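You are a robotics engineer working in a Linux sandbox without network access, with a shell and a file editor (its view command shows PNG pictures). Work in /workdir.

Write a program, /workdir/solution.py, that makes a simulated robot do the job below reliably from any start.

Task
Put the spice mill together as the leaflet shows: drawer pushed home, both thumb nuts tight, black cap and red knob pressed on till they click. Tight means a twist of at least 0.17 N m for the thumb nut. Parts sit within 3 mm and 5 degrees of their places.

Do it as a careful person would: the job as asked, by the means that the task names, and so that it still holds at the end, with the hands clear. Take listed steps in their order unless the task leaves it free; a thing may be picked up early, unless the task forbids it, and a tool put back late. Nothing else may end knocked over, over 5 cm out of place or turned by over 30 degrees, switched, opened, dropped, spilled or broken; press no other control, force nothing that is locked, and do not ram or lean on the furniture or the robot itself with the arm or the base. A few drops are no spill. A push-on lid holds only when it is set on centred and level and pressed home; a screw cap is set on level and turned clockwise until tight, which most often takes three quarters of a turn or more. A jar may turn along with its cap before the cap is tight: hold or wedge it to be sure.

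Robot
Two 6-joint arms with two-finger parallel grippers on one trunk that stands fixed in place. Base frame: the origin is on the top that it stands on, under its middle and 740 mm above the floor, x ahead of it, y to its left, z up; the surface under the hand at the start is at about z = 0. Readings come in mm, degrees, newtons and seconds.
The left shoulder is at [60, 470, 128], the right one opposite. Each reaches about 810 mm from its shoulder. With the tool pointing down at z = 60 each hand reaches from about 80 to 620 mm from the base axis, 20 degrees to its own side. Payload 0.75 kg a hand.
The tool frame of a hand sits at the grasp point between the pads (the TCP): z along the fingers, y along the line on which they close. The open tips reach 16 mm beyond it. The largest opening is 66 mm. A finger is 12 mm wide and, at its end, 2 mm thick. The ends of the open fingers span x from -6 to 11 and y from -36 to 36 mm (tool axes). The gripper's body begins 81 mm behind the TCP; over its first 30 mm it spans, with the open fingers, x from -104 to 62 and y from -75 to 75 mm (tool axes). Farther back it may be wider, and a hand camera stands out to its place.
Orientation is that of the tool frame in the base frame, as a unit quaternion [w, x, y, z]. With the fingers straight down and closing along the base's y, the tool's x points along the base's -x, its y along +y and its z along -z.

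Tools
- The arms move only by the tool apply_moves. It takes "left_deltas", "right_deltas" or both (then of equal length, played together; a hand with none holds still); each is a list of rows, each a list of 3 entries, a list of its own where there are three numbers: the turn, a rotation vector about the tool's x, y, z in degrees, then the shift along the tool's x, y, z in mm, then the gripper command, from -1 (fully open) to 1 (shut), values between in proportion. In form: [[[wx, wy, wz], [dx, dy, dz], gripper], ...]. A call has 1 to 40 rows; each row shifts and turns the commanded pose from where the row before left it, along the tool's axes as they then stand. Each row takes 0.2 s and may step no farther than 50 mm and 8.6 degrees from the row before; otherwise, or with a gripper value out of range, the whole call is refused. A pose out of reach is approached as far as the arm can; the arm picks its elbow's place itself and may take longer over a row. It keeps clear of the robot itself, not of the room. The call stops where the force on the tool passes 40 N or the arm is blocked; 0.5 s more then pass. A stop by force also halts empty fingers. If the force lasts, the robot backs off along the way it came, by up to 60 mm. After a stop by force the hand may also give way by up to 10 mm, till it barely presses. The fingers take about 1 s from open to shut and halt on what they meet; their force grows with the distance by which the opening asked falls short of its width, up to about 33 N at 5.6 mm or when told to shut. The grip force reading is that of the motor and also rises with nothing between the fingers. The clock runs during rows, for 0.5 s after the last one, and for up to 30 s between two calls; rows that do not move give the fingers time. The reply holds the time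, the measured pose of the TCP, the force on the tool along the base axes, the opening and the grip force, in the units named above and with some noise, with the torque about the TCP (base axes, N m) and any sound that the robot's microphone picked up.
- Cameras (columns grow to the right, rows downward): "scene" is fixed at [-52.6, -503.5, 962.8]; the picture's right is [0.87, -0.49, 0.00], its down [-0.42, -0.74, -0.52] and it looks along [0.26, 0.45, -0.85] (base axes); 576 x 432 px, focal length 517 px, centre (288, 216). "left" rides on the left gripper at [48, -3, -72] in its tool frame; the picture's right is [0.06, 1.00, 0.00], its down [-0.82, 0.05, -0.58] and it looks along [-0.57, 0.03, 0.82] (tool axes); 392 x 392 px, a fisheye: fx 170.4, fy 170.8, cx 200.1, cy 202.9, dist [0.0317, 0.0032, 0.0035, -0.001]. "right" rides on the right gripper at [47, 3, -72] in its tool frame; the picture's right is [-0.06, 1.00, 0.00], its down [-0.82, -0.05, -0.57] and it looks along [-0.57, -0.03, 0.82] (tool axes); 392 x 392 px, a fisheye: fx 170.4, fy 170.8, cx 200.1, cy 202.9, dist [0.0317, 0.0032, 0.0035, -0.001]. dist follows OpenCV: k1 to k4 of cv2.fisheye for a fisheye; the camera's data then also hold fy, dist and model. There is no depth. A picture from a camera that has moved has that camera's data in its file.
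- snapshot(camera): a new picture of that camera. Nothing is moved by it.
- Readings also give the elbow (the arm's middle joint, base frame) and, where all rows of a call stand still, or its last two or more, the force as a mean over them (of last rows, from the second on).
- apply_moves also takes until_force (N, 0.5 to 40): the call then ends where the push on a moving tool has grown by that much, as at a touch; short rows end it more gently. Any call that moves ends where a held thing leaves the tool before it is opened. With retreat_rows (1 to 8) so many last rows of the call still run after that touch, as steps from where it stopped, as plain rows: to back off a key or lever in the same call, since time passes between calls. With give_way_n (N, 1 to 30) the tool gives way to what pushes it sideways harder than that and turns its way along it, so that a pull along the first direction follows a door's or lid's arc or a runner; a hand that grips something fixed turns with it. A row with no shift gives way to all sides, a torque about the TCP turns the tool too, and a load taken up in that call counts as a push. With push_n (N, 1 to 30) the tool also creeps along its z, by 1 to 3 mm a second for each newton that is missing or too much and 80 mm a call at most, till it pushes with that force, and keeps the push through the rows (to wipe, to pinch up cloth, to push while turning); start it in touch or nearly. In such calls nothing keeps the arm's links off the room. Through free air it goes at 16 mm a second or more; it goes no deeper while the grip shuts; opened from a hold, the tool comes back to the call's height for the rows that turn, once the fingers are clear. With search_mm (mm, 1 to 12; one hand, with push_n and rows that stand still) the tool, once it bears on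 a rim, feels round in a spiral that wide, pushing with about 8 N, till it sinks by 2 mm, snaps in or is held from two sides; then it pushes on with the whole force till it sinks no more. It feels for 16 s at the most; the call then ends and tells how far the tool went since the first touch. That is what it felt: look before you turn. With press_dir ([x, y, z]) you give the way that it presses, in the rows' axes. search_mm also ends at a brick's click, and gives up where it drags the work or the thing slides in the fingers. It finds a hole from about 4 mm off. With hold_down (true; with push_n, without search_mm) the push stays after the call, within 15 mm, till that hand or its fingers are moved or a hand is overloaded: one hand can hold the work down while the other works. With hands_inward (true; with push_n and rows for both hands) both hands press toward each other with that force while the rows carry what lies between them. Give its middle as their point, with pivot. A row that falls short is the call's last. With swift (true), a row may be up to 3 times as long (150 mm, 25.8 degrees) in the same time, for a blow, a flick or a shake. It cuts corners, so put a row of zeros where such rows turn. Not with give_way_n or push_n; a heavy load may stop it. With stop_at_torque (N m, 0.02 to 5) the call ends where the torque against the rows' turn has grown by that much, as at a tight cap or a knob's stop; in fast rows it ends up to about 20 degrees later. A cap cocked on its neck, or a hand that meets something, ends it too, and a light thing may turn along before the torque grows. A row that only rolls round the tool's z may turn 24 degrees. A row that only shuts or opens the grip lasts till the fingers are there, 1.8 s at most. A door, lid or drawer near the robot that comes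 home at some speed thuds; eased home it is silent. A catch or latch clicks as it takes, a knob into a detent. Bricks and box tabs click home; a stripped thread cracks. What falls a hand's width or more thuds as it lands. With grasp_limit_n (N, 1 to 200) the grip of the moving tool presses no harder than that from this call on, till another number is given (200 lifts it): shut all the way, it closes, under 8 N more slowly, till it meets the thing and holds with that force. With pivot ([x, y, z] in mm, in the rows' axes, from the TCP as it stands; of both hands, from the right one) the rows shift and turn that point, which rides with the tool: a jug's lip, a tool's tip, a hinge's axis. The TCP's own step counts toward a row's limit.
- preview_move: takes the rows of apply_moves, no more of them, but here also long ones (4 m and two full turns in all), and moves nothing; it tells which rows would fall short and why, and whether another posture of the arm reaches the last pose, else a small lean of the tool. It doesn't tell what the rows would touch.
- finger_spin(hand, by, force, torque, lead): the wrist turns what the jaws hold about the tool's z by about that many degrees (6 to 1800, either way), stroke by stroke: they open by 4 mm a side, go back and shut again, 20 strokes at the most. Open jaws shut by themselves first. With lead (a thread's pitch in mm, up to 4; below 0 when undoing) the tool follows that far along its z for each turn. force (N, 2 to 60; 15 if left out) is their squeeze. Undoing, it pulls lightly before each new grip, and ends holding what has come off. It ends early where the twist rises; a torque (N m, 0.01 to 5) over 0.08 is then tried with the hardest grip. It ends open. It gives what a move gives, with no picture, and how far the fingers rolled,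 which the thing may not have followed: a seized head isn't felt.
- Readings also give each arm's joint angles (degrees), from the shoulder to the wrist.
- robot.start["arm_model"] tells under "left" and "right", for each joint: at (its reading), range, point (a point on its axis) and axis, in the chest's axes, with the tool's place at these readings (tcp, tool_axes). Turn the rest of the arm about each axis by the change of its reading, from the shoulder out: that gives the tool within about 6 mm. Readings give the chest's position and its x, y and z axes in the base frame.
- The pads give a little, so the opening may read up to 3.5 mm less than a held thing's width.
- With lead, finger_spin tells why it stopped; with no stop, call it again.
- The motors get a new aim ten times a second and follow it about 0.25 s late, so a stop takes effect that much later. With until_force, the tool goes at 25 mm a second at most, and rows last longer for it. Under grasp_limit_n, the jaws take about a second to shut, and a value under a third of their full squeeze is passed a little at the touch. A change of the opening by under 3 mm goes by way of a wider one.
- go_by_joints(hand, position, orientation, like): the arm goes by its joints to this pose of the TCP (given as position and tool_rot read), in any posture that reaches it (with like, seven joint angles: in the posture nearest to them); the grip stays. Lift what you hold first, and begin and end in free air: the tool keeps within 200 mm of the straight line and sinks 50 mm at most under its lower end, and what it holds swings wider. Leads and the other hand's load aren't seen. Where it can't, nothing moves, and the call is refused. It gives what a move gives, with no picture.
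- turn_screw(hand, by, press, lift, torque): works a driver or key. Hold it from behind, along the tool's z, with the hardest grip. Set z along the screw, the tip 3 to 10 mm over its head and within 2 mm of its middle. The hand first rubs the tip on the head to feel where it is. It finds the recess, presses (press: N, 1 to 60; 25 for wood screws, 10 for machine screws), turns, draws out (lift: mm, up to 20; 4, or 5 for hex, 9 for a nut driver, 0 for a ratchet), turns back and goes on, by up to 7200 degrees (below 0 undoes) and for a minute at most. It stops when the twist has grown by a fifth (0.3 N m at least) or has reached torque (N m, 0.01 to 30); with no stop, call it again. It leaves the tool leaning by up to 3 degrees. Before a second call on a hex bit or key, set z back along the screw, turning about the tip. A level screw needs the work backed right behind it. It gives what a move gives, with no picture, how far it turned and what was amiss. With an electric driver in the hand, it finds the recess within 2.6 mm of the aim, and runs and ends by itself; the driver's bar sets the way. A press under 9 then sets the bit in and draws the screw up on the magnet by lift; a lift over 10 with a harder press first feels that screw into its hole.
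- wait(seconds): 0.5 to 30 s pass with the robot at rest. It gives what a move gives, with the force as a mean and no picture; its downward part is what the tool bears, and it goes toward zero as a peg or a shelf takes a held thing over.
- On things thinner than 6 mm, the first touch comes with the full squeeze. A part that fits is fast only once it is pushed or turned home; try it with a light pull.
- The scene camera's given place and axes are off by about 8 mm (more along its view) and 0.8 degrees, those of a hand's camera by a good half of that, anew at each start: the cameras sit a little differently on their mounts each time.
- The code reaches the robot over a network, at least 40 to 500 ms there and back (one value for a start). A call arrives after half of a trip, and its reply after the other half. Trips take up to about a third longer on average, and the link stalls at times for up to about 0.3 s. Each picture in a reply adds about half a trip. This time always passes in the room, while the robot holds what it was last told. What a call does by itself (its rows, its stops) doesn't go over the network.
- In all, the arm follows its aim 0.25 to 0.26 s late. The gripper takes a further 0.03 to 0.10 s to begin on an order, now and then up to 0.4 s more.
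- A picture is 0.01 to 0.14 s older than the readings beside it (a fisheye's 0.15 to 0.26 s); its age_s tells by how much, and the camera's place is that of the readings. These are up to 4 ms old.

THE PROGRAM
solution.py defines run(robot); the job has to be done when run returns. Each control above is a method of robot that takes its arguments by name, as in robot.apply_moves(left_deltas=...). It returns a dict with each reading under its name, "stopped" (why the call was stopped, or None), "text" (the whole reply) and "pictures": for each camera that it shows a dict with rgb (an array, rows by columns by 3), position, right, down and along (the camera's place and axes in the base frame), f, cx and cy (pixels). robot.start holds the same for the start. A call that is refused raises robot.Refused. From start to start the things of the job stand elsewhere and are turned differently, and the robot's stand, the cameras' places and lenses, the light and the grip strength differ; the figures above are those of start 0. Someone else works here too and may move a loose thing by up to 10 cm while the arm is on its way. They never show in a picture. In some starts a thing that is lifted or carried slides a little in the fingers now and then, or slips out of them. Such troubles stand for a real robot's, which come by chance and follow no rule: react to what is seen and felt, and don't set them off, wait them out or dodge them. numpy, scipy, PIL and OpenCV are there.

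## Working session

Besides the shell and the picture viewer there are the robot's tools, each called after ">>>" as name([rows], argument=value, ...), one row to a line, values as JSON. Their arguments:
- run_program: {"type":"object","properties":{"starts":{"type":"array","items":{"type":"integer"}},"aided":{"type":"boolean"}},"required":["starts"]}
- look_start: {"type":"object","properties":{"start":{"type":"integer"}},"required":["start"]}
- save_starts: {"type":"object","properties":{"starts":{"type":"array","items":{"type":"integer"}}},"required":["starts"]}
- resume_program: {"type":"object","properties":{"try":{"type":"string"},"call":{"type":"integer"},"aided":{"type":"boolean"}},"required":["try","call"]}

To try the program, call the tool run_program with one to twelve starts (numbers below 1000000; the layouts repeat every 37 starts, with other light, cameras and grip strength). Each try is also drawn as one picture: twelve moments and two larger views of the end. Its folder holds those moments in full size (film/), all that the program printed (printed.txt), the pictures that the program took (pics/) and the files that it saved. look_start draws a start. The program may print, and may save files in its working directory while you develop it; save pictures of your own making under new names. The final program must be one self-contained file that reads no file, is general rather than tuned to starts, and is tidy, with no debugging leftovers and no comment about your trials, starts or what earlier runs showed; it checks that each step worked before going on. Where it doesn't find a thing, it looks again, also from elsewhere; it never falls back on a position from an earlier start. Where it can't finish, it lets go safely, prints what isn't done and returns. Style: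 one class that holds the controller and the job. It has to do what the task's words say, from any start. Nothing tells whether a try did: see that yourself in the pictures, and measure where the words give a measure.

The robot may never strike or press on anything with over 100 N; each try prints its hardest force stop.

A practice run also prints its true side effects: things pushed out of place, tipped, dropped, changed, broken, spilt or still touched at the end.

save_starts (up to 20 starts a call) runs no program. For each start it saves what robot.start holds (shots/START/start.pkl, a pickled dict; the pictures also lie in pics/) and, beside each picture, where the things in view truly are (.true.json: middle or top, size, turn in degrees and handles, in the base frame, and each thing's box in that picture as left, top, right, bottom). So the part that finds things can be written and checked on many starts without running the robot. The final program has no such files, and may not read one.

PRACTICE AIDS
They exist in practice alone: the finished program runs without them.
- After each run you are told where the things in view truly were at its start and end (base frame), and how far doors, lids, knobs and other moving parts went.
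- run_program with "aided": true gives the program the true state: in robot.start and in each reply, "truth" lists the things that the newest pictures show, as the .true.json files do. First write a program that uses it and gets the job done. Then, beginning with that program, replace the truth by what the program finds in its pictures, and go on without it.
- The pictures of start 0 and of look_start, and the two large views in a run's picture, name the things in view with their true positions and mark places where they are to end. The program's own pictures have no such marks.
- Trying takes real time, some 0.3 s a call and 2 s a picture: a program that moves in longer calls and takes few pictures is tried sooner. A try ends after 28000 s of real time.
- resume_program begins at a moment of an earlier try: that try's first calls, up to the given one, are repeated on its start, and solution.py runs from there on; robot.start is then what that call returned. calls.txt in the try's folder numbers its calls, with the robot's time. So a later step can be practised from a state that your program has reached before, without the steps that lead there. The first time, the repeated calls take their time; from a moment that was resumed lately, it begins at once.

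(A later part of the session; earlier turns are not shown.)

```bash
cd /workdir; cat src/k_pick.py
```

```text
    # ------------------------------------------------------------ measuring close up

    def refit(self, part, views, spread, tilt):
        """Fits a part that lies on the table to pictures; says how well it fits."""
        form, place = part.form, part.place
        if spread > 2:
            sigma = np.array([spread, spread, 1.5, tilt, tilt, 4 * (part.period > 0)])
            place, _ = self.home_in(views, form, place, sigma, 1.0 + spread / 3)
        backs = [inv(view.camera) for view in views]
        start = np.r_[apply(place, form.middle) - apply(part.place, form.middle),
                      rotvec(place @ inv(part.place))]
        found = fit_edges([(view, form, self.covers(view.camera)) for view in views],
                          lambda x: [back @ nudge(part.place, x, form.middle) for back in backs],
                          (3 * spread, 3 * spread, 1.5, tilt, tilt, 10), (3, 2, 1.5, 1.2, 1.2), start)
        part.place = nudge(part.place, found.x, form.middle)
        return found.score

    def fit_held(self, view, part, slack):
        """Measures how the part lies in the fingers, and looks wider where it has slid.

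        It slides up or down rather than across, so the fit is made in a frame that hangs plumb.
        The camera sees pitch poorly; that of a part which stood level is known from the pick.
        """
        down = -self.tool_at(view.arm)[2, :3]
        plumb = turn(-Y * heading(down[[2, 0]]))
        seen, held = Record(**{**vars(view), 'camera': plumb @ view.arm.mount}), plumb @ part.held
        back, item = inv(seen.camera), (view, part.form, self.covers(view.camera))

        def fit(slack, pitch, place):
            across = slack if part.form.reach > 40 else 0.4 + 0.2 * slack
            sigma = np.array([across, 0.5, slack, min(0.45 * pitch + 0.2, 0.7 * slack + 0.3), pitch, 1.5])
            if slack > 1:
                place, _ = self.home_in([seen], part.form, place, 0.7 * sigma, 2.5)
            start = np.r_[apply(place, part.grip) - apply(held, part.grip), rotvec(place @ inv(held))]
            found = fit_edges([item], lambda x: [back @ nudge(held, x, part.grip)], sigma,
                              (3, 2, 1.5, 1.2, 1.2), start)
            return found.score, inv(plumb) @ nudge(held, found.x, part.grip)

        score, part.held = fit(slack, 0.45 if part.known_pitch else 1.5 * slack, held)
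        if score < 0.7 * part.usual_fit:
            turns = [pitch * Y for pitch in range(-48, 49, 12)]
            turns += [size * axis for size in (-7, 7, -16, 16) for axis in (X, Z) if part.period]
            fits = [fit(5, 7.5, nudge(held, (0, 0, 0, *way), part.grip)) for way in turns]
            slid = fit(5, 0.45, held)
            wide, place = max(fits + [slid], key=lambda entry: entry[0] + 0.05 * (entry is slid))
            self.note('wide', (score, wide, part.usual_fit))
            if wide > score + 0.06:
                part.known_pitch &= place is slid[1]
                score, part.held = wide, place
        return score

    def fit_slide(self, view, spindle):
        """Measures only how far the held spindle has slid; its burr is lost against the ring."""
        item, seen = (view, SPINDLE_HEAD, ()), inv(view.arm.mount) @ spindle.held
        found = max((fit_edges([item], lambda x: [seen @ shift(z=x[0])], [4], (2, 1.5, 1.2), [start])
                     for start in (0, 4, -4, -8, -12)),
                    key=lambda fit: fit.score - 0.008 * abs(fit.x[0]))
        spindle.held = spindle.held @ shift(z=found.x[0])
        return found.score

    def move_mill(self, place):
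        self.fixtures['mill'].place = place
        for part in self.parts:
            if part.seated:
                part.place = place @ part.sits

    def assembly(self, view, place, but):
        """The edges that a view shows of the mill at a place and of what is on it, but for some."""
        seated = [part for part in self.parts if part.seated]
        things = [(MILL, pose())] + [(part.form, part.sits) for part in seated]
        covers = [(form, inv(view.camera) @ place @ sits) for form, sits in things]
        held, points, tangents = view.arm.holding, [], []
        if held is not None:
            covers.append((held.form, inv(view.arm.mount) @ held.held))
        for k, (form, sits) in enumerate(things):
            if k == 0 or not any(seated[k - 1] is other for other in but):
                found = visible_edges(view, form, covers[k][1], covers[:k] + covers[k + 1:])
                points.append(apply(sits, found[0]))
                tangents.append(found[1] @ sits[:3, :3].T)
        return wire(points, tangents, 100 * Z)

    def fit_mill(self, view, slack, but=None):
        """Measures where the mill lies as seen from this hand; but is a part not to go by.

        Nor does the crank serve, for it turns freely.
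        """
        place, back = self.fixtures['mill'].place, inv(view.camera)
        but = [but, self.part(CRANK), self.part(KNOB)]

        def fit(form, guess, spread):
            start = np.r_[apply(guess, form.middle) - apply(place, form.middle),
                          rotvec(guess @ inv(place))]
            found = fit_edges([(view, form, ())], lambda x: [back @ nudge(place, x, form.middle)],
                              spread * np.array([2, 2, 2, .5, .5, .7]), (4, 3, 2, 1.5, 1.2), start)
            return found.score, nudge(place, found.x, form.middle)

        edges = self.assembly(view, place, but)
        fits = [fit(edges, place, slack)]
        for spread in (3, 5, 8, 8, 12):
            if max(score for score, _ in fits) < 0.24 or spread <= max(slack, 3):
                guess, _ = self.home_in([view], edges, place,
                                        spread * np.array([1, 1, .6, .15, .15, .25]), 1 + spread / 3)
                fits.append(fit(edges, guess, spread))
        score, guess = max(fits, key=lambda entry: entry[0])
        if norm(apply(guess, edges.middle) - apply(place, edges.middle)) > 2:
            score, guess = fit(self.assembly(view, guess, but), guess, max(slack, 5))
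        if score < 0.17 and fit(self.assembly(view, guess, self.parts), guess, max(slack, 5))[0] < 0.16:
            self.mill_lost = True
            raise Trouble('the mill is not where it was')
        self.move_mill(guess)
        return score

    def crank_heading(self):
        return heading(apply(self.part(CRANK).sits, CRANK_THROW * X))

    def move_crank(self, sits):
        """Notes how the crank, and with it the knob's seat, now lies on the mill."""
        knob = self.part(KNOB)
        self.part(CRANK).sits = sits
        knob.sits = knob.seat = sits @ KNOB_ON_CRANK
        self.move_mill(self.fixtures['mill'].place)

    def fit_crank(self, view):
        """Measures where the crank points; says whether the picture makes that clear."""
        crank, knob = self.part(CRANK), self.part(KNOB)
        mill, held = self.fixtures['mill'].place, view.arm.holding
        form = CRANK_WITH_KNOB if knob.seated else CRANK
        back, covers = inv(view.camera), self.covers(view.camera, [crank, knob])
        if held is not None:
            covers.append((held.form, inv(view.arm.mount) @ held.held))

        def fit(yaw):
            rest, hub = mill @ turn(Z * yaw) @ DROOPING_CRANK, 6 * Z
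            guess, _ = self.home_in([view], form, rest, np.array([1.5, 1.5, .7, .4, .4, 3]), 2.0, 120)
            start = np.r_[apply(guess, hub) - apply(rest, hub), rotvec(guess @ inv(rest))]
            found = fit_edges([(view, form, covers)], lambda x: [back @ nudge(rest, x, hub)],
                              (1.5, 1.5, 0.7, 0.8, 0.8, 8), (3, 2, 1.5, 1.2), start)
            place = nudge(rest, found.x, hub)
            merit = evidence(view, form, back @ place, covers) + found.score - 0.002 * found.oddness
            return merit, inv(mill) @ place

        fits = [fit(self.crank_heading() + yaw) for yaw in (-4, 0, 4, *range(0, 360, 8))]
        merit, sits = max(fits, key=lambda entry: entry[0])
        rival = max(other for other, place in fits if angle(place[:3, 0], sits[:3, 0]) > 25)
        clear = merit > max(rival + 0.08, 0.3)
        self.note('crank', (merit, rival, heading(sits[:3, 0])), crank)
        if clear:
            self.move_crank(sits)
        return clear

    # ------------------------------------------------------------ picking up

    def check_on(self, arm, part, spread):
        """Measures a part that the hand is closing in on."""
        before = part.place
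        tilt = 3.0 if tilt_of(before) > 6 else 0.2 if part.holder is not None else 1.0
        view = self.look(arm)
        score = part.usual_fit = self.refit(part, [view], spread, tilt)
        part.place = self.unsunk(part.form, part.place, view, 4.5)
        self.note('check', score, part)
        if score < (0.04 if part.form is SPINDLE else 0.12):
            part.place, part.lost = before, True
            raise Trouble('the %s is no longer there' % part.name)

    def pick(self, arm, part, grasp):
        self.take_turn(arm)
        self.set_opening(arm, opening_for(part))
        self.travel(arm, part.place @ grasp @ shift(z=-APPROACH))
        self.check_on(arm, part, 5)
        for _ in range(3):
            tool = part.place @ grasp
            self.reach(arm, tool @ shift(z=-18), tool[:3, 2], 1.2)
            self.check_on(arm, part, 3)
            if norm((inv(self.tool_at(arm)) @ part.place @ grasp)[:2, 3]) < 1.3:
                break
        self.close_in(arm, part.place @ grasp)
        self.check_on(arm, part, 2)
        held = inv(self.tool_at(arm)) @ part.place
        part.known_pitch = tilt_of(part.place) < 7 and len(part.yaws) > 4
        if part.known_pitch:
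            pitch = swing(held[:3, 2], self.tool_at(arm)[2, :3])[1]
            held = nudge(held, (0, 0, 0, 0, pitch * min(1, 20 / part.form.reach), 0), part.grip)
        self.set_opening(arm, 0, grasp_limit_n=200)
        self.note('shut', arm.width, part)
        if abs(arm.width - part.width) > 4:
            part.lost, part.rise = True, 2 * (arm.width > part.width)
            raise Trouble('the fingers missed the %s' % part.name)
        held[1, 3] -= apply(held, part.grip)[1]
        part.held, part.place, part.askew, arm.holding = held, None, False, part
        self.lift(arm, 30 if part.holder is None else 45)
        if part.form is not SPINDLE:
            score = self.fit_held(self.look(arm), part, 2.0)
            self.note('held', score, part)

    def release(self, arm, part):
        self.relax(arm)
        self.set_opening(arm, part.width + 9)
        part.place, part.holder, arm.holding = self.tool_at(arm) @ part.held, None, None

    def set_down(self, arm, part, goal):
        self.travel(arm, shift(z=40) @ goal @ inv(part.held))
        self.fit_held(self.look(arm), part, 2.0)
        self.reach(arm, shift(z=14) @ goal @ inv(part.held), -Z, 2.0)
        self.go_on(arm, shift(z=-3) @ goal @ inv(part.held))
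        self.release(arm, part)
        part.lost = True
        if abs(self.tool_at(arm)[2, 1]) > 0.3:
            self.glide(arm, self.tool_at(arm) @ shift(z=-30), 10)
        self.lift(arm, 40)

    def fetch(self, part):
        """Gets the part into a hand that can put it on the mill; gives that arm and the
        goal, as seen from the part's seat."""
        for _ in range(7):
            if not any(arm.holding is part for arm in self.arms):
                if part.lost:
                    self.look_for(part)
                part.move = self.plan(part)
                self.pick(part.move.arm, part, part.move.grasp)
            arm = part.move.arm
            if not part.move.final:
                self.set_down(arm, part, part.move.goal)
                continue
            goals, entries = self.seat_goals(part)
            costs = self.put_costs(arm, part, goals, entries, inv(part.held)[None], -2)
            if np.isfinite(costs.min()) and not part.askew:
                return arm, inv(self.seat_of(part)) @ goals[costs.argmin()]
            part.askew = False
            self.put_aside()
        raise Trouble('the %s does not come to lie well' % part.name)
```

```bash
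cd /workdir; cat src/m_screw.py src/p_job.py src/f_parts.py
```

```text
    # ------------------------------------------------------------ working on what is in place

    def stance_at(self, point, yaws, leans, opening, but, pads, sweep=0, back=None):
        """The arm and its pose in the mill's frame that put the pads best at a point of the mill.

        sweep is the roll that has to be free to either side; back is the way from the point to
        where the hand comes from, if that is not along the fingers.
        """
        mill = self.fixtures['mill'].place
        stances = [(yaw, lean) for lean in leans for yaw in yaws]
        tools = np.array([mill @ pose(point, hand_rotation(*stance)) @ shift(*-np.array(pads))
                          for stance in stances])
        backs = tools @ shift(z=-RUN_UP - 17) if back is None else pose(mill[:3, :3] @ back) @ tools
        options = []
        for arm in self.arms:
            costs = self.posture_costs(arm, tools, backs, opening, but)
            for row in np.flatnonzero(np.isfinite(costs)):
                q = self.joints_for(arm, tools[row])
                rolled = q + np.outer(np.linspace(-sweep, sweep, 9), np.eye(6)[5])
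                if np.abs(rolled[:, 5]).max() < 170:
                    gap = self.clearance(arm, rolled, opening, but).min() if sweep else 9
                    cost = (costs[row] + norm(q - arm.q) / 150 + 0.5 * max(6 - gap, 0) ** 2
                            + (sweep * stances[row][1] / 400) ** 2)
                    options.append((cost, arm, tools[row]))
        if not options:
            raise Trouble('no hand gets at the mill there')
        _, arm, tool = min(options, key=lambda option: option[0])
        self.note('stance', (_, arm.name, (inv(mill) @ tool)[:3, 2], (inv(mill) @ tool)[:3, 0]))
        return arm, inv(mill) @ tool

    def straddle(self, arm, stance, opening):
        """Brings the open fingers down to a stance in the mill's frame, checking by eye."""
        mill = self.fixtures['mill']
        self.take_turn(arm)
        self.set_opening(arm, opening)
        self.travel(arm, mill.place @ stance @ shift(z=-RUN_UP - 17))
        self.fit_mill(self.look(arm), 5)
        for _ in range(3):
            self.reach(arm, mill.place @ stance @ shift(z=-17), (mill.place @ stance)[:3, 2], 1.0)
            self.fit_mill(self.look(arm), 2)
            miss = (inv(self.tool_at(arm)) @ mill.place @ stance)[:3, 3]
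            self.note('straddle', miss)
            if norm(miss[:2]) < 1.2:
                break
        self.close_in(arm, mill.place @ stance)

    def roll(self, arm, opening, degrees, most, **options):
        """Sets the fingers, then turns the last joint alone."""
        count = int(np.ceil(abs(degrees) / most + 1e-6))
        reply = self.send(arm, [opening] + [turn(Z * degrees / count)] * count, **options)
        arm.aim = arm.q if reply['stopped'] else arm.aim + degrees * np.eye(6)[5]
        return reply

    def wind_back(self, arm, stance, degrees):
        """Turns the open fingers to so far before a stance, and undoes the hand's drift from it."""
        goal = self.line_to(arm, self.fixtures['mill'].place @ stance)[-1] - degrees * np.eye(6)[5]
        self.roll(arm, NUT_GAP, goal[5] - arm.q[5], 24)
        for share in (0.6, 0.8, 0.8):
            drift = (self.tool_at(arm) - self.tool_at(arm, goal))[:3, 3]
            if norm(drift) > 2.7:
                self.follow(arm, [arm.q + share * (goal - arm.q)], 8)
                self.note('   recentre', (drift, (self.tool_at(arm) - self.tool_at(arm, goal))[:3, 3]))

    def stroke(self, arm, stance, degrees, most, **options):
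        """Turns a nut by one stroke; says whether it was in the fingers, whether it resisted, and
        how far off its stance the hand has come."""
        self.wind_back(arm, stance, degrees / 2)
        reply = self.roll(arm, 0, degrees, most, **options)
        self.note('stroke', (degrees, bool(reply['stopped']), arm.width, (inv(self.fixtures['mill'].place @ stance) @ self.tool_at(arm))[:3, 3]))
        drift = (self.tool_at(arm) - self.fixtures['mill'].place @ stance)[:2, 3]
        return abs(arm.width - NUT_WIDTH) < 3, bool(reply['stopped']), norm(drift)

    def nut_height(self, arm, stance, nut):
        """Opens the fingers round a nut, and looks how high it stands over its seat."""
        self.relax(arm)
        self.wind_back(arm, stance, 0)
        if not self.fit_seated(self.look(arm), nut, nut.seat, 6):
            self.lift(arm)
            self.inspect(self.look(arm), nut, nut.seat)
            raise Trouble('the fingers came off the %s' % nut.name)
        return (nut.sits - nut.seat)[2, 3]

    def run_down(self, arm, stance, nut):
        """Spins a nut down its stud with long strokes and a light grip; gives the turn made."""
        turned = 0
        for count in range(32):
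            held, stopped, drift = self.stroke(arm, stance, STROKE, 22, stop_at_torque=0.12,
                                               grasp_limit_n=12)
            turned += STROKE * (held and not stopped)
            due = stopped or turned >= THREAD_TURN
            if due or not held or drift > 5.5 or count % 5 == 0:
                if self.nut_height(arm, stance, nut) < NUT_DOWN and due:
                    return turned
        raise Trouble('the %s does not run down' % nut.name)

    def tighten(self, arm, stance, nut, turned):
        """Turns a nut with short strokes and the hardest grip, till it has resisted three times
        or the fingers have slid round it for turns after the thread's end."""
        stops = 0
        for count in range(60):
            held, stopped, drift = self.stroke(arm, stance, 48, 3, stop_at_torque=0.25,
                                               grasp_limit_n=200)
            turned += 48 * (held and not stopped)
            if stopped or not held or drift > 5.5 or count % 8 == 7:
                stops += self.nut_height(arm, stance, nut) < NUT_DOWN + 0.5 and held and stopped
            if stops == 3 or turned > THREAD_TURN + 1000:
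                return
        raise Trouble('the fingers do not stay on the %s' % nut.name)

    def screw_down(self, nut):
        arm, stance = self.stance_at(apply(nut.seat, 12 * Z), range(0, 360, 10), range(0, 17, 2),
                                     NUT_GAP, [nut], (1.5, 0, 10.5), STROKE / 2)
        self.straddle(arm, stance, NUT_GAP)
        self.tighten(arm, stance, nut, self.run_down(arm, stance, nut))
        self.relax(arm)
        self.set_opening(arm, NUT_GAP)
        self.glide(arm, self.tool_at(arm) @ shift(z=-30), 10)
        if self.inspect(self.look(arm), nut, nut.seat, NUT_DOWN) > NUT_DOWN:
            raise Trouble('the %s does not get tight' % nut.name)

    def pinch(self, point, yaws, opening, but, twist=0):
        """Shuts the fingers round a point of the mill, which centres and squares what is there.

        They may then twist that round the spindle. Gives its width.
        """
        arm, stance = self.stance_at(point, yaws, LEANS, opening, but, (PAD_X, 0, PAD_Z))
        self.straddle(arm, stance, opening)
        self.set_opening(arm, 0)
        width = arm.width
        self.note('pinched', (arm.width, arm.force))
        if twist:
            self.glide(arm, self.fixtures['mill'].place @ turn(Z * twist) @ stance, 8)
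            self.relax(arm)
        self.set_opening(arm, opening)
        self.glide(arm, self.tool_at(arm) @ shift(z=-30), 10)
        return width

    def square_spindle(self):
        """Turns the spindle till the fingers lie flat on its square, in line with the mill."""
        for twist in (0, 30, 0, 30, 0):
            width = self.pinch(SPINDLE_SQUARE, range(-twist, 360 - twist, 90), 22,
                               [self.part(SPINDLE)], twist)
            if twist == 0 and width < 5.4:
                return

    # ------------------------------------------------------------ the job

    def set_on(self, part):
        """Puts a part on the mill from above; the knob and the cap are pressed till they click."""
        arm, goal = self.fetch(part)
        self.bring(arm, part, goal)
        self.lower(arm, part, goal)
        for force in (9, 15, 22):
            if part.clicks and not self.clicked:
                self.press(arm, force, [pose()] * 12)
                if not self.clicked:
                    self.way_left(arm, part, goal)
        if part.clicks and not self.clicked and self.whim < 1:
            raise Trouble('the %s does not click' % part.name)
        part.done = part.clicks and self.clicked
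        self.leave(arm, part, goal)
        if part.done:
            return
        proud = self.inspect(self.look(arm), part, part.sits, part.rest + 4.5)
        if part.form is NUT and proud < -0.5:
            part.seated, part.place = False, part.place @ part.flips[0]
            raise Trouble('the %s is upside down and slides down its stud' % part.name)
        if proud > part.rest + 4.5:
            part.seated = False
            raise Trouble('the %s does not sit right' % part.name)

    def check_stud(self, nut):
        """Notes a nut that has got away as seated if it is on its stud; the thread may hold it."""
        self.look_for(nut)
        place = nut.place
        if (norm(apply(place, NUT.middle) - apply(self.seat_of(nut), 11 * Z)) < 14
                and not 30 < tilt_of(place) < 150):
            with suppress(Trouble):
                proud = self.inspect(self.peer(place[:3, 3], 60), nut, nut.seat)
                if (-1 if tilt_of(place) > 90 else -3) < proud < nut.rest + 4.5:
                    return
            nut.place, nut.seated, nut.lost = place, False, False

    def press_home(self, part):
        """Presses on top of a part with the shut fingers till it clicks."""
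        top = apply(part.sits, part.form.high * Z)
        arm, stance = self.stance_at(top + 2 * Z, range(0, 360, 30), (0, 10, 20), 0, [part],
                                     (PAD_X, 0, TIP))
        self.clicked = False
        self.straddle(arm, stance, 0)
        for force in (12, 20, 30):
            if not self.clicked:
                self.press(arm, force, [pose()] * 12)
        part.done = self.clicked
        self.lift(arm)
        if not part.done:
            self.inspect(self.peer(apply(part.place, part.form.middle), 70), part, part.seat)
            raise Trouble('the %s does not click' % part.name)

    def find_crank(self):
        """Looks which way the crank points."""
        view, crank = None, self.part(CRANK)
        for _ in range(4):
            view = self.peer(apply(self.fixtures['mill'].place @ crank.sits, (25, 0, 15)), 60, view)
            self.fit_mill(view, 5)
            if self.fit_crank(view):
                return self.crank_heading()
        raise Trouble('the crank is not seen on the spindle')

    def square_crank(self):
        """Turns the crank back to its mark by its knob, if it has moved off."""
        crank, knob = self.part(CRANK), self.part(KNOB)
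        mark = apply(DROOPING_CRANK @ KNOB_ON_CRANK, knob.usual_hold['grip'])
        crank.done = False
        for count in range(10):
            yaw = self.find_crank()
            if abs(yaw) < 1.5 + 0.3 * count:
                crank.done = True
                return
            if abs(yaw) > 10:
                twist = -np.clip(yaw, -30, 30)
                self.pinch(rot(Z * yaw) @ mark, range(0, 360, 30), 40, [knob], twist)
            else:
                twist = -yaw
                self.pinch(mark, (0, 180), 40 + 2.5 * abs(yaw), [knob])
            self.move_crank(turn(Z * twist) @ crank.sits)
        raise Trouble('the crank does not stay at its mark')

    def install(self, part):
        """Does the leaflet's step for a part, or what is left of it."""
        form = part.form
        if form is NUT and part.lost:
            self.check_stud(part)
        if form is CRANK and not part.seated and len(self.free_arms()) == 2:
            self.square_spindle()
        if form is CAP and len(self.free_arms()) == 2:
            with suppress(Trouble):
                self.find_crank()
        if not part.seated:
            (self.slide_in if form is DRAWER else self.set_on)(part)
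        if form is DRAWER:
            self.push_home(part)
        elif form is NUT:
            self.screw_down(part)
        elif form is CRANK:
            self.move_crank(turn(Z * self.crank_heading()) @ DROOPING_CRANK)
        elif part.clicks and not part.done:
            self.press_home(part)
        part.done = True

    def check_drawer(self):
        drawer = self.part(DRAWER)
        drawer.done = False
        if self.drawer_gap(drawer) > 2.5:
            self.push_home(drawer)
        drawer.done = True

    def put_aside(self):
        """Sets down what the hands hold, if need be with the fingertips on the table."""
        for arm in self.arms:
            for slack in (0, 12, None):
                if arm.holding is None:
                    break
                if slack is None:
                    raise Trouble('there is no room for the %s' % arm.holding.name)
                move = self.aside_move(arm, arm.holding, inv(arm.holding.held) @ shift(z=-slack))
                if np.isfinite(move.cost):
                    self.take_turn(arm)
                    self.set_down(arm, arm.holding, move.goal)

    def raise_hands(self):
        """Opens the fingers where they are shut on something fixed, and lifts hands that are low."""
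        for arm in self.arms:
            if self.tool_at(arm)[2, 3] < 225:
                self.relax(arm)
                if arm.holding is None and arm.grip == 1:
                    self.set_opening(arm, min(arm.width + 9, 66))
                self.lift(arm, 45)

    def withdraw(self):
        self.mill_lost = False
        self.raise_hands()
        self.put_aside()
        for arm in sorted(self.arms, key=lambda arm: arm.side * self.tool_at(arm)[1, 3]):
            self.park(arm)

    def recover(self, regrip):
        """Gets the hands clear after a trouble, and finds the mill if it has been moved."""
        held = [arm.holding for arm in self.arms if arm.holding is not None]
        for part in held:
            part.holder = None
        self.raise_hands()
        if self.mill_lost:
            self.find_mill()
        if regrip and not any(part.form is SPINDLE for part in held):
            self.put_aside()

    def persist(self, step, *things):
        """Does a step, and tries it again from where a trouble has left things."""
        for attempt in range(ATTEMPTS):
            self.whim = 0.5 * attempt
            for arm in self.arms:
                arm.reluctance = self.random.uniform(0, max(attempt - 1, 0))
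            try:
                if attempt:
                    self.recover(attempt % 3 == 0)
                return step(*things)
            except (Trouble, self.robot.Refused, ValueError, cv2.error) as trouble:
                self.note('TROUBLE', str(trouble))
                reason = str(trouble)
        raise Trouble(reason)

    def prepare_table(self):
        self.persist(self.survey)
        self.persist(self.find_parts)
        self.views = []
        self.share_out_nuts()
        for part in self.parts[1:]:
            self.persist(self.clear_the_way, part)

    def build(self):
        for part in self.parts:
            if not part.done:
                self.persist(self.install, part)
        self.persist(self.square_crank)
        self.persist(self.check_drawer)

    def run(self):
        try:
            self.prepare_table()
            self.build()
        except Trouble as trouble:
            print('Stopped, because %s.' % trouble)
        try:
            self.persist(self.withdraw)
        except Trouble as trouble:
            print('The hands are not clear, because %s.' % trouble)
        undone = [part.name for part in self.parts if not part.done]
        print('Not done: %s.' % ', '.join(undone) if undone else 'The spice mill is put together.')


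def run(robot):
    MillAssembler(robot).run()


# ---------------------------------------------------------------- the things on the table

STUDS = (-42.0, 42.0)
CRANK_THROW, NUT_WIDTH = 70.0, 24.6
DRAWER_NOSE, DRAWER_KNOB = np.array([0, 55.5, 0]), np.array([0, -55, 18.5])
SPINDLE_SQUARE, KNOB_ON_CRANK = np.array([0, 0, 164.5]), shift(CRANK_THROW, 0, 4)
DROOPING_CRANK = shift(z=153) @ turn(3.5 * Y, 6 * Z)
LEAFLET_LEAN, SPINDLE_LYING = 27.0, 96.0
LOOK_ALIKES = {'drawer': ((Z, 9 * Y), (Y, 17.7 * Z)), 'ring burr': ((X, 11.4 * Z),),
               'hopper': ((X, 23 * Z),), 'thumb nut': ((X, 9.5 * Z),), 'black cap': ((X, 7 * Z),),
               'crank': ((X, 2 * Z), (Z, 35 * X)), 'red knob': ((X, 18 * Z),)}
UPSIDE_DOWN_BONUS = {'thumb nut': 0.11, 'black cap': 0.02}
END_TO_END = {'drawer': (35.5, 23), 'bridge': (8, 5), 'thumb nut': (14, 0), 'spacer': (17.5, 3),
              'crank': (14, 4), 'red knob': (36, 0), 'black cap': (15.5, 0)}
HOLDERS = {'spindle': shift(70, 75, 6), 'bridge': shift(-43, 15, 25)}

MILL = shape([box((-70, 70), (-115, 60), (0, 12)), box((-52.2, 52.2), (-52.2, 52.2), (12, 80)),
              box((-36, 36), (-52.25, -52.2), (57, 72)),
              box((-25, 25), (-25, 25), (74, 80), cut=True), rod(18, 52, 74, cut=True),
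              box((-29.7, 29.7), (-52.2, 44), (12, 52), cut=True, mouth=-Y),
              rod(8, 55, 64), rod(4.5, 57, 64, cut=True)]
             + [rod(6, 80, 127.5, at=(x, 0)) for x in STUDS]
             + [rod(3, 127.5, 148, at=(x, 0)) for x in STUDS], 5.0, 45)
WORKS_BOARD = shape([box((-120, 120), (-115, 115), (0, 17))], 9.0, 8)
CRANK_BOARD = shape([box((-100, 100), (-80, 80), (0, 10))], 7.0, 8)
LEAFLET = shape([box((-210, 210), (0, 1), (0, 297))], 12.0, 4)

DRAWER = shape([box((-27.7, 27.7), (-33.2, 55.5), (0, 35.5)),
                box((-29.4, 29.4), (-37.7, -33.2), (0, 35.5)),
                box((-23.9, 23.9), (-33.2, 51.8), (3.7, 35.5), cut=True),
                lathe([(-55, 4.5), (-52.3, 7.4), (-37.7, 3.2)], at=(0, 18.5), axis=1)], 4.0, 45)
RING = shape([rod(16.7, 0, 8.7), box((-24, 24), (-24, 24), (8.7, 14)), rod(18.5, 14, 26),
              lathe([(0, 13), (26, 15)], cut=True)], 3.0)
SPINDLE = shape([rod(4, 0, 8.5), lathe([(8.5, 13), (21, 13), (36.6, 6)]), rod(4.1, 36.6, 95.3),
                 box((-3, 3), (-3, 3), (95.3, 110.6)), rod(2.6, 110.6, 121)], 2.5)
SPINDLE_HEAD = shape([rod(4.1, 80, 95.3)] + SPINDLE.solids[3:], 1.5)
HOPPER = shape([lathe([(0, 22.4), (10.5, 22.4), (27, 28.3), (45.5, 29)]),
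                lathe([(0, 20.2), (10.5, 20.2), (27, 26.3), (45.5, 27.4)], cut=True)], 3.5, 60)
BRIDGE = shape([box((-54, 54), (-11, 11), (0, 8)), rod(4.4, 0, 8, cut=True)]
               + [rod(3.4, 0, 8, at=(x, 0), cut=True) for x in STUDS], 3.0)
NUT = shape([rod(7, 0, 5), rod(12.4, 5, 14), rod(3, 0, 14, cut=True)], 2.0)
SPACER = shape([rod(9, 0, 17.5), rod(4.4, 0, 17.5, cut=True)], 2.0)
CRANK = shape([rod(11, 0, 14), box((0, 71), (-7.9, 7.9), (0, 4)), rod(7.9, 0, 4, at=(71, 0)),
               rod(3.8, 4, 19, at=(CRANK_THROW, 0)), rod(2.5, 19, 21, at=(CRANK_THROW, 0), edges=False),
               box((-3.1, 3.1), (-3.1, 3.1), (0, 14), cut=True)], 2.5)
KNOB = shape([lathe([(0, 9), (16, 9), (21, 12), (30.3, 12.6), (36, 8)]), rod(3.7, 0, 0.4)], 2.2)
CRANK_WITH_KNOB = shape(CRANK.solids[:3] + [lathe([(4, 9), (20, 9), (25, 12), (34.3, 12.6), (40, 8)],
                                                  at=(CRANK_THROW, 0))], 2.5)
CAP = shape([rod(8, 0, 14), lathe([(14, 6), (16, 1)], edges=False), rod(2.8, 0, 0.4)], 1.8)

MILL_BULK = shape([box((-54, 54), (-54, 54), (0, 82), edges=False),
                   box((-56, 56), (-28, 28), (82, 150), edges=False)], probes=8)
POLE = shape([rod(55, 0, 90, edges=False), rod(32, 90, 900, edges=False)])
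ARM_BASE = shape([rod(105, 0, 25, edges=False), rod(75, 25, 170, edges=False)])
OTHER_WORK = shape([box((100, 900), (235, 700), (0, 130), edges=False)])
UNSURVEYED = shape([box((100, 900), (-900, 900), (0, 150), edges=False),
                    box((520, 900), (-900, 900), (0, 270), edges=False)])


def hold(grip, width, yaws=range(0, 360, 15), frame=np.eye(3)):
    """A way to hold a part: at grip, where it is width wide, with the hand at one of the yaws
    round the z axis of frame."""
    return dict(grip=np.array(grip, float), width=width, yaws=yaws, frame=frame)


def other_holds(part):
    """Holds for a part that lies so that the usual one fails: by its flange, or end to end."""
    if part.form is RING:
        return [hold(11.4 * Z, 48, range(0, 360, 90))]
    if part.name not in END_TO_END or not 50 < tilt_of(part.place) < 130:
        return []
    length, rise = END_TO_END[part.name]
    up = unit(part.place[2, :3] * (1, 1, 0))
    return [hold(length / 2 * Z + rise * up, length, (0, 180), np.array([np.cross(Z, up), Z, up]).T)]


def part_list():
    """The parts in the leaflet's order.

    tone is the part's lightness, redness and yellowness against the table. seat is its place on
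    the mill, and period the turn after which it fits again. stops are the heights over the seat
    at which it meets something, and rest that to which it sinks without force.
    """
    def part(name, form, tone, seat, period, usual_hold, stops, rest=0):
        return Record(name=name, form=form, tone=tone, seat=shift(*seat), period=period,
                      usual_hold=usual_hold, stops=stops, rest=rest, holder=HOLDERS.get(name),
                      flips=[turn(180 * axis, about) for axis, about in LOOK_ALIKES.get(name, ())],
                      clicks=form is KNOB or form is CAP, place=None, held=None, move=None,
                      blanks=[], rise=0, known_pitch=False, askew=False, lost=False, seated=False,
                      done=False, **usual_hold)

    brass, by_rim = (0.8, 0.09, 0.55), hold(9.5 * Z, NUT_WIDTH)
    return [
        part('drawer', DRAWER, (0.88, 0.12, 0.24), (0, -19.5, 15), 360,
             hold((0, -14, 25), 55.4, (90,)), ()),
        part('ring burr', RING, (0.72, 0.01, 0), (0, 0, 67), 90, hold(25.5 * Z, 37), (50, 14)),
        part('spindle', SPINDLE, (0.5, 0.09, 0.2), (0, 0, 56.5), 90, hold(88 * Z, 8.2), (35.5,)),
        part('hopper', HOPPER, (0.45, 0.27, 0.45), (0, 0, 81), 0, hold(38 * Z, 57.5), (97.5, 12)),
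        part('bridge', BRIDGE, (0.47, 0.01, 0), (0, 0, 127.5), 180, hold(4 * Z, 22, (0, 180)),
             (50, 20.5)),
        part('thumb nut', NUT, brass, (STUDS[0], 0, 135.5), 0, by_rim, (12.5,), 5.5),
        part('thumb nut', NUT, brass, (STUDS[1], 0, 135.5), 0, by_rim, (12.5,), 5.5),
        part('spacer', SPACER, (1.3, 0.01, 0), (0, 0, 135.5), 0, hold(11 * Z, 18), (42,)),
        part('crank', CRANK, (0.9, 0.01, 0), (0, 0, 153), 360, hold(11 * Z, 22), (24.5,)),
        part('red knob', KNOB, (0.67, 0.5, 0.18), (CRANK_THROW, 0, 157), 0, hold(26 * Z, 24.6),
             (17,), 3),
        part('black cap', CAP, (0.42, 0.01, 0), (0, 0, 167.5), 0, hold(9 * Z, 16), (10,), 3)]


def opening_for(part):
    return min(max(part.width + 15, 24), 66)


def way_out(part):
    """The direction in which a part comes off the mill."""
    return -Y if part.form is DRAWER else Z


def off_colour(part, tones):
    """How unlike the part's colour these tones are; about 1 is usual for the part itself."""
    light, red, yellow = part.tone
    return ((np.log(tones[..., 0] / light) / 0.35) ** 2 + ((tones[..., 1] - red) / 0.08) ** 2
            + ((tones[..., 2] - yellow) / (0.07 + 0.35 * yellow)) ** 2)
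```

```bash
cd /workdir; cat src/g_move.py
```

```text
# ---------------------------------------------------------------- the controller

TAKE_UP = np.array([0.8, 1.2, 0.9, 0.7, 0.7, 0.6])
RUN_UP = 14.0
GROUND_STEP = 3.0
GROUND = np.stack(np.meshgrid(np.arange(-50, 620, GROUND_STEP), np.arange(-560, 570, GROUND_STEP),
                              [0.0], indexing='ij'), -1)[:, :, 0]
APPROACH = 45.0
LEANS = (0, 10, 20, 30, 40, -10, -20, -30)
STEEP_LEANS = LEANS + (45, 50, -40, -45, -50)
DRAWER_ENTRY, DRAWER_LEFT_OUT = 94.5, 49.0
DOWN_AND_IN = np.array([0, 0.6, -0.8])
NUT_GAP, NUT_DOWN = 32.0, 2.8
STROKE, THREAD_TURN = 120.0, 2160.0
ATTEMPTS = 8
BAND = 6
PARK = (290, 480, 270, 0, 0)
SURVEY = ((310, 430, 0, 0), (440, 420, 0, 0), (430, 260, -15, 5), (310, 250, -20, 0),
          (190, 270, -70, 0), (210, 80, -75, 10), (400, 110, 0, 10), (340, 130, -45, 30))


class Trouble(Exception):
    """A step did not work out; its message says why."""


class MillAssembler:
    """Drives both arms, keeps track of the things on the table and builds the mill."""

    def __init__(self, robot):
        self.robot = robot
        self.clicked = self.mill_lost = False
        self.whim = 0.0
        self.arms = [self.new_arm('left', 1), self.new_arm('right', -1)]
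        self.fixtures = {'unsurveyed': Record(form=UNSURVEYED, place=pose())}
        self.parts = part_list()
        self.views = []
        self.random = np.random.default_rng(0)

    def new_arm(self, name, side):
        start = self.robot.start
        arm = Record(name=name, side=side, shoulder=np.array([60.0, 470.0 * side, 128.0]),
                     mirror=np.array([-side, 1, 1, -side, 1, -side]), offsets=np.zeros(6),
                     base=pose(), grip=-1.0, holding=None, sense=np.ones(6), reluctance=0.0)
        self.read(arm, start)
        arm.aim = arm.q + self.sag(arm, arm.q)
        picture = start['pictures'][name]
        axes = Rotation.from_matrix(np.array([picture[k] for k in ('right', 'down', 'along')]).T)
        arm.mount = (inv(arm_chain(arm.shoulder, arm.q)[2])
                     @ pose(picture['position'], axes.as_matrix()))
        return arm

    def part(self, form):
        return next(part for part in self.parts if part.form is form)

    def free_arms(self):
        return [arm for arm in self.arms if arm.holding is None]

    # ------------------------------------------------------------ readings and kinematics

    def read(self, arm, reply):
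        arm.q = np.delete(reply[arm.name + '_joint angles'], 2) * arm.mirror
        w, x, y, z = reply[arm.name + '_tool_rot']
        tool = pose(reply[arm.name + '_position'], Rotation.from_quat([x, y, z, w]).as_matrix())
        q = solve_arm(arm.shoulder, tool)
        if q is not None and np.abs(q - arm.q).max() < 1:
            arm.q = (arm.q + q) / 2
        arm.width = reply[arm.name + '_width']
        arm.force = np.array(reply[arm.name + '_wrist_force'])
        arm.torque = np.array(reply[arm.name + '_wrist_torque'])
        self.clicked |= any(word in str(reply.get('heard')) for word in ('snap', 'click'))
        part = arm.holding
        if part is not None and arm.grip == 1 and arm.width < max(part.width - 8, 2):
            part.place, part.lost, part.holder = self.tool_at(arm) @ part.held, True, None
            arm.aim, arm.holding = arm.q, None
            raise Trouble('the %s slipped out of the fingers' % part.name)

    @staticmethod
    def sag(arm, q):
        """How far the joints' aims lie from the joints when they bear the arm's weight."""
        elbow, wrist, tool = arm_chain(np.zeros(3), q)
        elbow, wrist, tip = (np.hypot(p[..., 0], p[..., 1]) for p in (elbow, wrist, tool[..., 3]))
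        weight = 0.6 * wrist + 0.4 * tip
        return np.stack([0 * tip, 0.2 - 0.003 * weight, -0.15 - 0.0009 * (weight - elbow), 0 * tip,
                         -0.002 * (tip - wrist), 0 * tip], -1)

    @staticmethod
    def friction(sag):
        """How far an aim has to lead a joint before it slides; that grows with its load."""
        return np.array([0.16, 0.2, 0.12, 0.18, 0.2, 0.08]) + np.abs(sag) * (0, 0.5, 0.65, 0, 0, 0)

    @staticmethod
    def tool_at(arm, q=None):
        """Where the tool truly is, as far as the calibration knows."""
        return arm.base @ arm_chain(arm.shoulder, (arm.q if q is None else q) + arm.offsets)[2]

    @staticmethod
    def joints_for(arm, tool, spare=0.0):
        """Joint readings that put the tool there, or None; spare keeps off the limits."""
        q = solve_arm(arm.shoulder, inv(arm.base) @ tool)
        if q is None:
            return None
        q = q - arm.offsets
        return q if np.all((q > JOINT_LOW + spare) & (q < JOINT_HIGH - spare)) else None

    # ------------------------------------------------------------ keeping clear

    def obstacles(self, arm, but=()):
        things = list(self.fixtures.values()) + self.parts
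        found = [(thing.form, thing.place) for thing in things
                 if thing.place is not None and not any(thing is other for other in but)]
        return found + [(POLE, pose()), (ARM_BASE, shift(*arm.shoulder[:2]))]

    def clearance(self, arm, q, width, but=(), load=None):
        """For each row of joints, the least gap between the arm with its load and the room."""
        elbow, wrist, tool = arm_chain(arm.shoulder, q + arm.offsets)
        balls = hand_balls(width)
        if load is not None:
            balls = np.vstack([balls, np.c_[load, np.zeros(len(load))]])
        forearm = np.stack([wrist + (elbow - wrist) * k for k in (0.2, 0.4, 0.6)], 1)
        centres = apply(arm.base, np.concatenate([apply(tool, balls[:, :3]), forearm], 1))
        radii = np.r_[balls[:, 3], 40, 40, 40]
        gaps = np.minimum(centres[..., 2] - radii, 40)
        for form, place in self.obstacles(arm, but):
            near = norm(centres - apply(place, form.middle), axis=-1) - radii < form.reach + 40
            if near.any():
                gap = -depth_in_shape(form, apply(inv(place), centres[near]))
                gaps[near] = np.minimum(gaps[near], gap - radii[np.nonzero(near)[1]])
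        return gaps.min(1)

    def route(self, arm, goal):
        """Joint waypoints to the goal that keep well clear of everything, or None."""
        part = arm.holding
        load = None if part is None else apply(part.held, part.form.points[::4])
        ends = np.array([arm.q, goal])
        end_tips = self.tool_at(arm, ends)[:, :3, 3]
        end_gaps = self.clearance(arm, ends, arm.width, [part], load)

        def clear(way, room):
            path = self.in_steps(way, 2.0)
            tips = self.tool_at(arm, path)[:, None, :3, 3]
            away = norm((tips - end_tips) * (1, 1, 0.2), axis=2)
            need = end_gaps - 33 / room + room / 110 * away
            gaps = self.clearance(arm, path, arm.width, [part], load)
            return np.all(gaps >= np.minimum(need.min(1), room))

        for room in (22, 9):
            if clear(ends, room):
                return [goal]
            outs, ins = ([way for way in self.ways_out(arm, q) if clear(way, room)] for q in ends)
            ways = [out + back[::-1] for out in outs for back in ins]
            ways.sort(key=lambda way: norm(np.diff(way, axis=0)[:, :3], axis=1).sum())
            for way in ways[:250] + ways[250::1 + len(ways) // 250]:
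                if clear(way, room):
                    return way[1:]
        return None

    def ways_out(self, arm, q):
        """Ways up and aside from a posture, as joint waypoints."""
        tool = self.tool_at(arm, q)
        out = (tool[:3, 3] - arm.shoulder) * (1, 1, 0)
        inward = 360 * unit(out) - out
        offsets = [pull * inward + rise * Z for pull in (0, 0.4, 0.9) for rise in (40, 90, 150, 220)]
        offsets += [rot(Z * yaw) @ way for yaw in range(0, 360, 45)
                    for way in ((70, 0, 5), (70, 0, 60), (110, 0, 170))]
        yield [q]
        for offset in offsets:
            way = [self.joints_for(arm, shift(*offset * k) @ tool) for k in (0.25, 0.6, 1)]
            if not any(point is None for point in way):
                yield [q] + way
        for first in (q, self.joints_for(arm, tool @ shift(z=-35))):
            for lift in (10, 20, 35) if first is not None else ():
                yield [q, first, first - lift * np.eye(6)[1]]

    @staticmethod
    def in_steps(way, most):
        legs = [np.linspace(a, b, 2 + int(np.abs(b - a).max() / most))[1:]
                for a, b in zip(way, way[1:])]
        return np.vstack([way[0]] + legs)

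    # ------------------------------------------------------------ moving

    def send(self, arm, steps, **options):
        """Plays steps of the commanded pose; a number among them sets the fingers' opening."""
        rows = []
        for step in steps:
            if np.isscalar(step):
                arm.grip, step = float(np.clip(1 - step / 33, -1, 1)), pose()
            rows.append([rotvec(step).tolist(), step[:3, 3].tolist(), arm.grip])
        for first in range(0, len(rows), 40):
            reply = self.robot.apply_moves(**{arm.name + '_deltas': rows[first:first + 40]},
                                           **options)
            self.read(arm, reply)
            if reply['stopped']:
                break
        return reply

    def steps_along(self, arm, way, stride):
        """Steps that take the joints along these waypoints, aiming ahead of their friction."""
        path = self.in_steps(way, 1.0)
        sags = self.sag(arm, path)
        lag, aims = arm.aim - path[0] - sags[0], [arm.aim]
        for q, move, sag in zip(path[1:], np.diff(path, axis=0), sags[1:]):
            taken_up = np.sign(move) * np.maximum(self.friction(sag), np.sign(move) * lag)
            lag = lag + (taken_up - lag) * np.minimum(1, np.abs(move) / 0.08)
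            aims.append(q + sag + lag)
        aims = self.in_steps(aims, 0.5)
        poses = arm_chain(arm.shoulder, aims)[2]
        steps = inv(poses[:-1]) @ poses[1:]
        cost = np.cumsum(np.r_[0, np.maximum(norm(steps[:, :3, 3], axis=1) / stride,
                                             norm(rotvec(steps), axis=1) / 8.0) + 1e-9])
        marks = np.linspace(0, cost[-1], int(np.ceil(cost[-1])) + 1)
        poses = arm_chain(arm.shoulder, np.array([np.interp(marks, cost, a) for a in aims.T]).T)[2]
        arm.aim = aims[-1]
        return list(inv(poses[:-1]) @ poses[1:])

    def follow(self, arm, way, stride, **options):
        """Goes along joint waypoints; a joint that slid then has its aim one friction ahead."""
        way = [arm.q] + list(way)
        path = self.in_steps(way, 1.0)
        reply = self.send(arm, self.steps_along(arm, way, stride) + [pose()], **options)
        sag, before = self.sag(arm, arm.q), path[max(0, len(path) - 8)]
        friction, sense = self.friction(sag), np.sign(path[-1] - before)
        lead = np.where((arm.q - before) * sense > 0.12, sense * friction,
                        np.clip(arm.aim - arm.q - sag, -friction, friction))
        arm.aim = arm.q if reply['stopped'] else arm.q + sag + lead
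        return reply

    def relax(self, arm):
        """Puts the aim where it just bears the arm's weight, so that nothing springs back."""
        arm.aim = arm.q + self.sag(arm, arm.q)
        tool = arm_chain(arm.shoulder, arm.aim)[2]
        x, y, z, w = Rotation.from_matrix(tool[:3, :3]).as_quat().tolist()
        with suppress(self.robot.Refused):
            self.read(arm, self.robot.go_by_joints(
                hand=arm.name, position=tool[:3, 3].tolist(), orientation=[w, x, y, z],
                like=np.insert(arm.aim * arm.mirror, 2, 0).tolist()))

    def travel(self, arm, tool):
        goal = self.joints_for(arm, tool)
        way = None if goal is None else self.route(arm, goal)
        if way is None:
            raise Trouble('no clear way for the %s hand' % arm.name)
        if self.follow(arm, way, 44 if arm.holding is None else 28)['stopped']:
            raise Trouble('the %s hand met something on its way' % arm.name)

    def line_to(self, arm, tool):
        here = self.tool_at(arm)
        count = 1 + int(norm((tool - here)[:3, 3]) / 8 + norm(rotvec(inv(here) @ tool)) / 4)
        way = [self.joints_for(arm, between(here, tool, (k + 1) / count)) for k in range(count)]
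        if any(q is None for q in way):
            raise Trouble('the %s hand cannot reach there' % arm.name)
        return way

    def glide(self, arm, tool, stride=20.0, **options):
        return self.follow(arm, self.line_to(arm, tool), stride, **options)

    def reach(self, arm, tool, onward, within=0.7, point=(0, 0, 10)):
        """Comes to a pose with every joint turning the way it will when the hand goes onward.

        That takes up the joints' friction and play alike each time.
        """
        way = self.line_to(arm, shift(*-RUN_UP * onward) @ tool)
        goal = self.line_to(arm, tool)[-1]
        run = goal - way[-1]
        arm.sense = np.where(np.abs(run) > 0.25, np.sign(run), arm.sense)
        way[-1] = goal - arm.sense * np.maximum(np.abs(run), TAKE_UP)
        for tries_left in (2, 1, 0):
            if self.follow(arm, way, 25)['stopped']:
                raise Trouble('the %s hand met something' % arm.name)
            way = way[-1:]
            if tries_left and np.any((goal - arm.q) * arm.sense < 0.25 * TAKE_UP):
                continue
            self.follow(arm, [0.45 * arm.q + 0.55 * goal], 8)
            self.go_on(arm, tool, 8)
            miss = apply(self.tool_at(arm), point) - apply(tool, point)
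            self.note('   reach', miss)
            if norm(miss - 0.7 * (miss @ onward) * onward) < within:
                break

    def go_on(self, arm, tool, stride=5.0, **options):
        """Goes on from where reach ended, without turning a joint back by a little."""
        way = np.array(self.line_to(arm, tool))
        back = (way[-1] - arm.q) * arm.sense
        held = (back < 0) & (back > -0.15)
        way[:, held] = arm.q[held]
        return self.follow(arm, way, stride, **options)

    def close_in(self, arm, tool):
        """Brings the open fingers the last bit of their way, and lets the arm rest there."""
        for _ in range(3):
            self.go_on(arm, tool)
            short = (inv(self.tool_at(arm)) @ tool)[:3, 3]
            self.note('close_in', short)
            if not 1.5 < short[2] < 8:
                break
        if short[2] > 3.5:
            raise Trouble('the fingers came down on something')
        self.relax(arm)

    def lift(self, arm, height=30):
        """Takes the hand straight up, else back along the fingers, else up from the shoulder."""
        way, here = [arm.q - height / 6 * np.eye(6)[1]], self.tool_at(arm)
        for tool in (here @ shift(z=-height), shift(z=height) @ here):
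            with suppress(Trouble):
                way = self.line_to(arm, tool)
        self.follow(arm, way, 10)

    def stand(self, arm, x, y, z, yaw, lean):
        """Goes to a pose that is given for the left hand, mirrored for the right one."""
        self.travel(arm, pose((x, y * arm.side, z), hand_rotation(yaw * arm.side, lean)))

    def park(self, arm):
        x, y, z = PARK[:3]
        if norm(self.tool_at(arm)[:3, 3] - (x, y * arm.side, z)) > 40:
            self.stand(arm, *PARK)

    def take_turn(self, arm):
        """Gets the other arm out of this one's way."""
        self.park(self.arms[arm is self.arms[0]])

    def set_opening(self, arm, width, **options):
        if abs(arm.grip - 1 + width / 33) > 0.01 or options:
            self.send(arm, [width], **options)

    def look(self, arm):
        """A view from the hand's camera, with the fingers masked."""
        view = prepare(self.robot.snapshot(camera=arm.name)['pictures'][arm.name])
        view.arm, view.q, view.width, view.sightings = arm, arm.q, arm.width, {}
        view.camera = self.tool_at(arm) @ arm.mount
        mask_fingers(view, arm.mount, arm.width)
        return view
```

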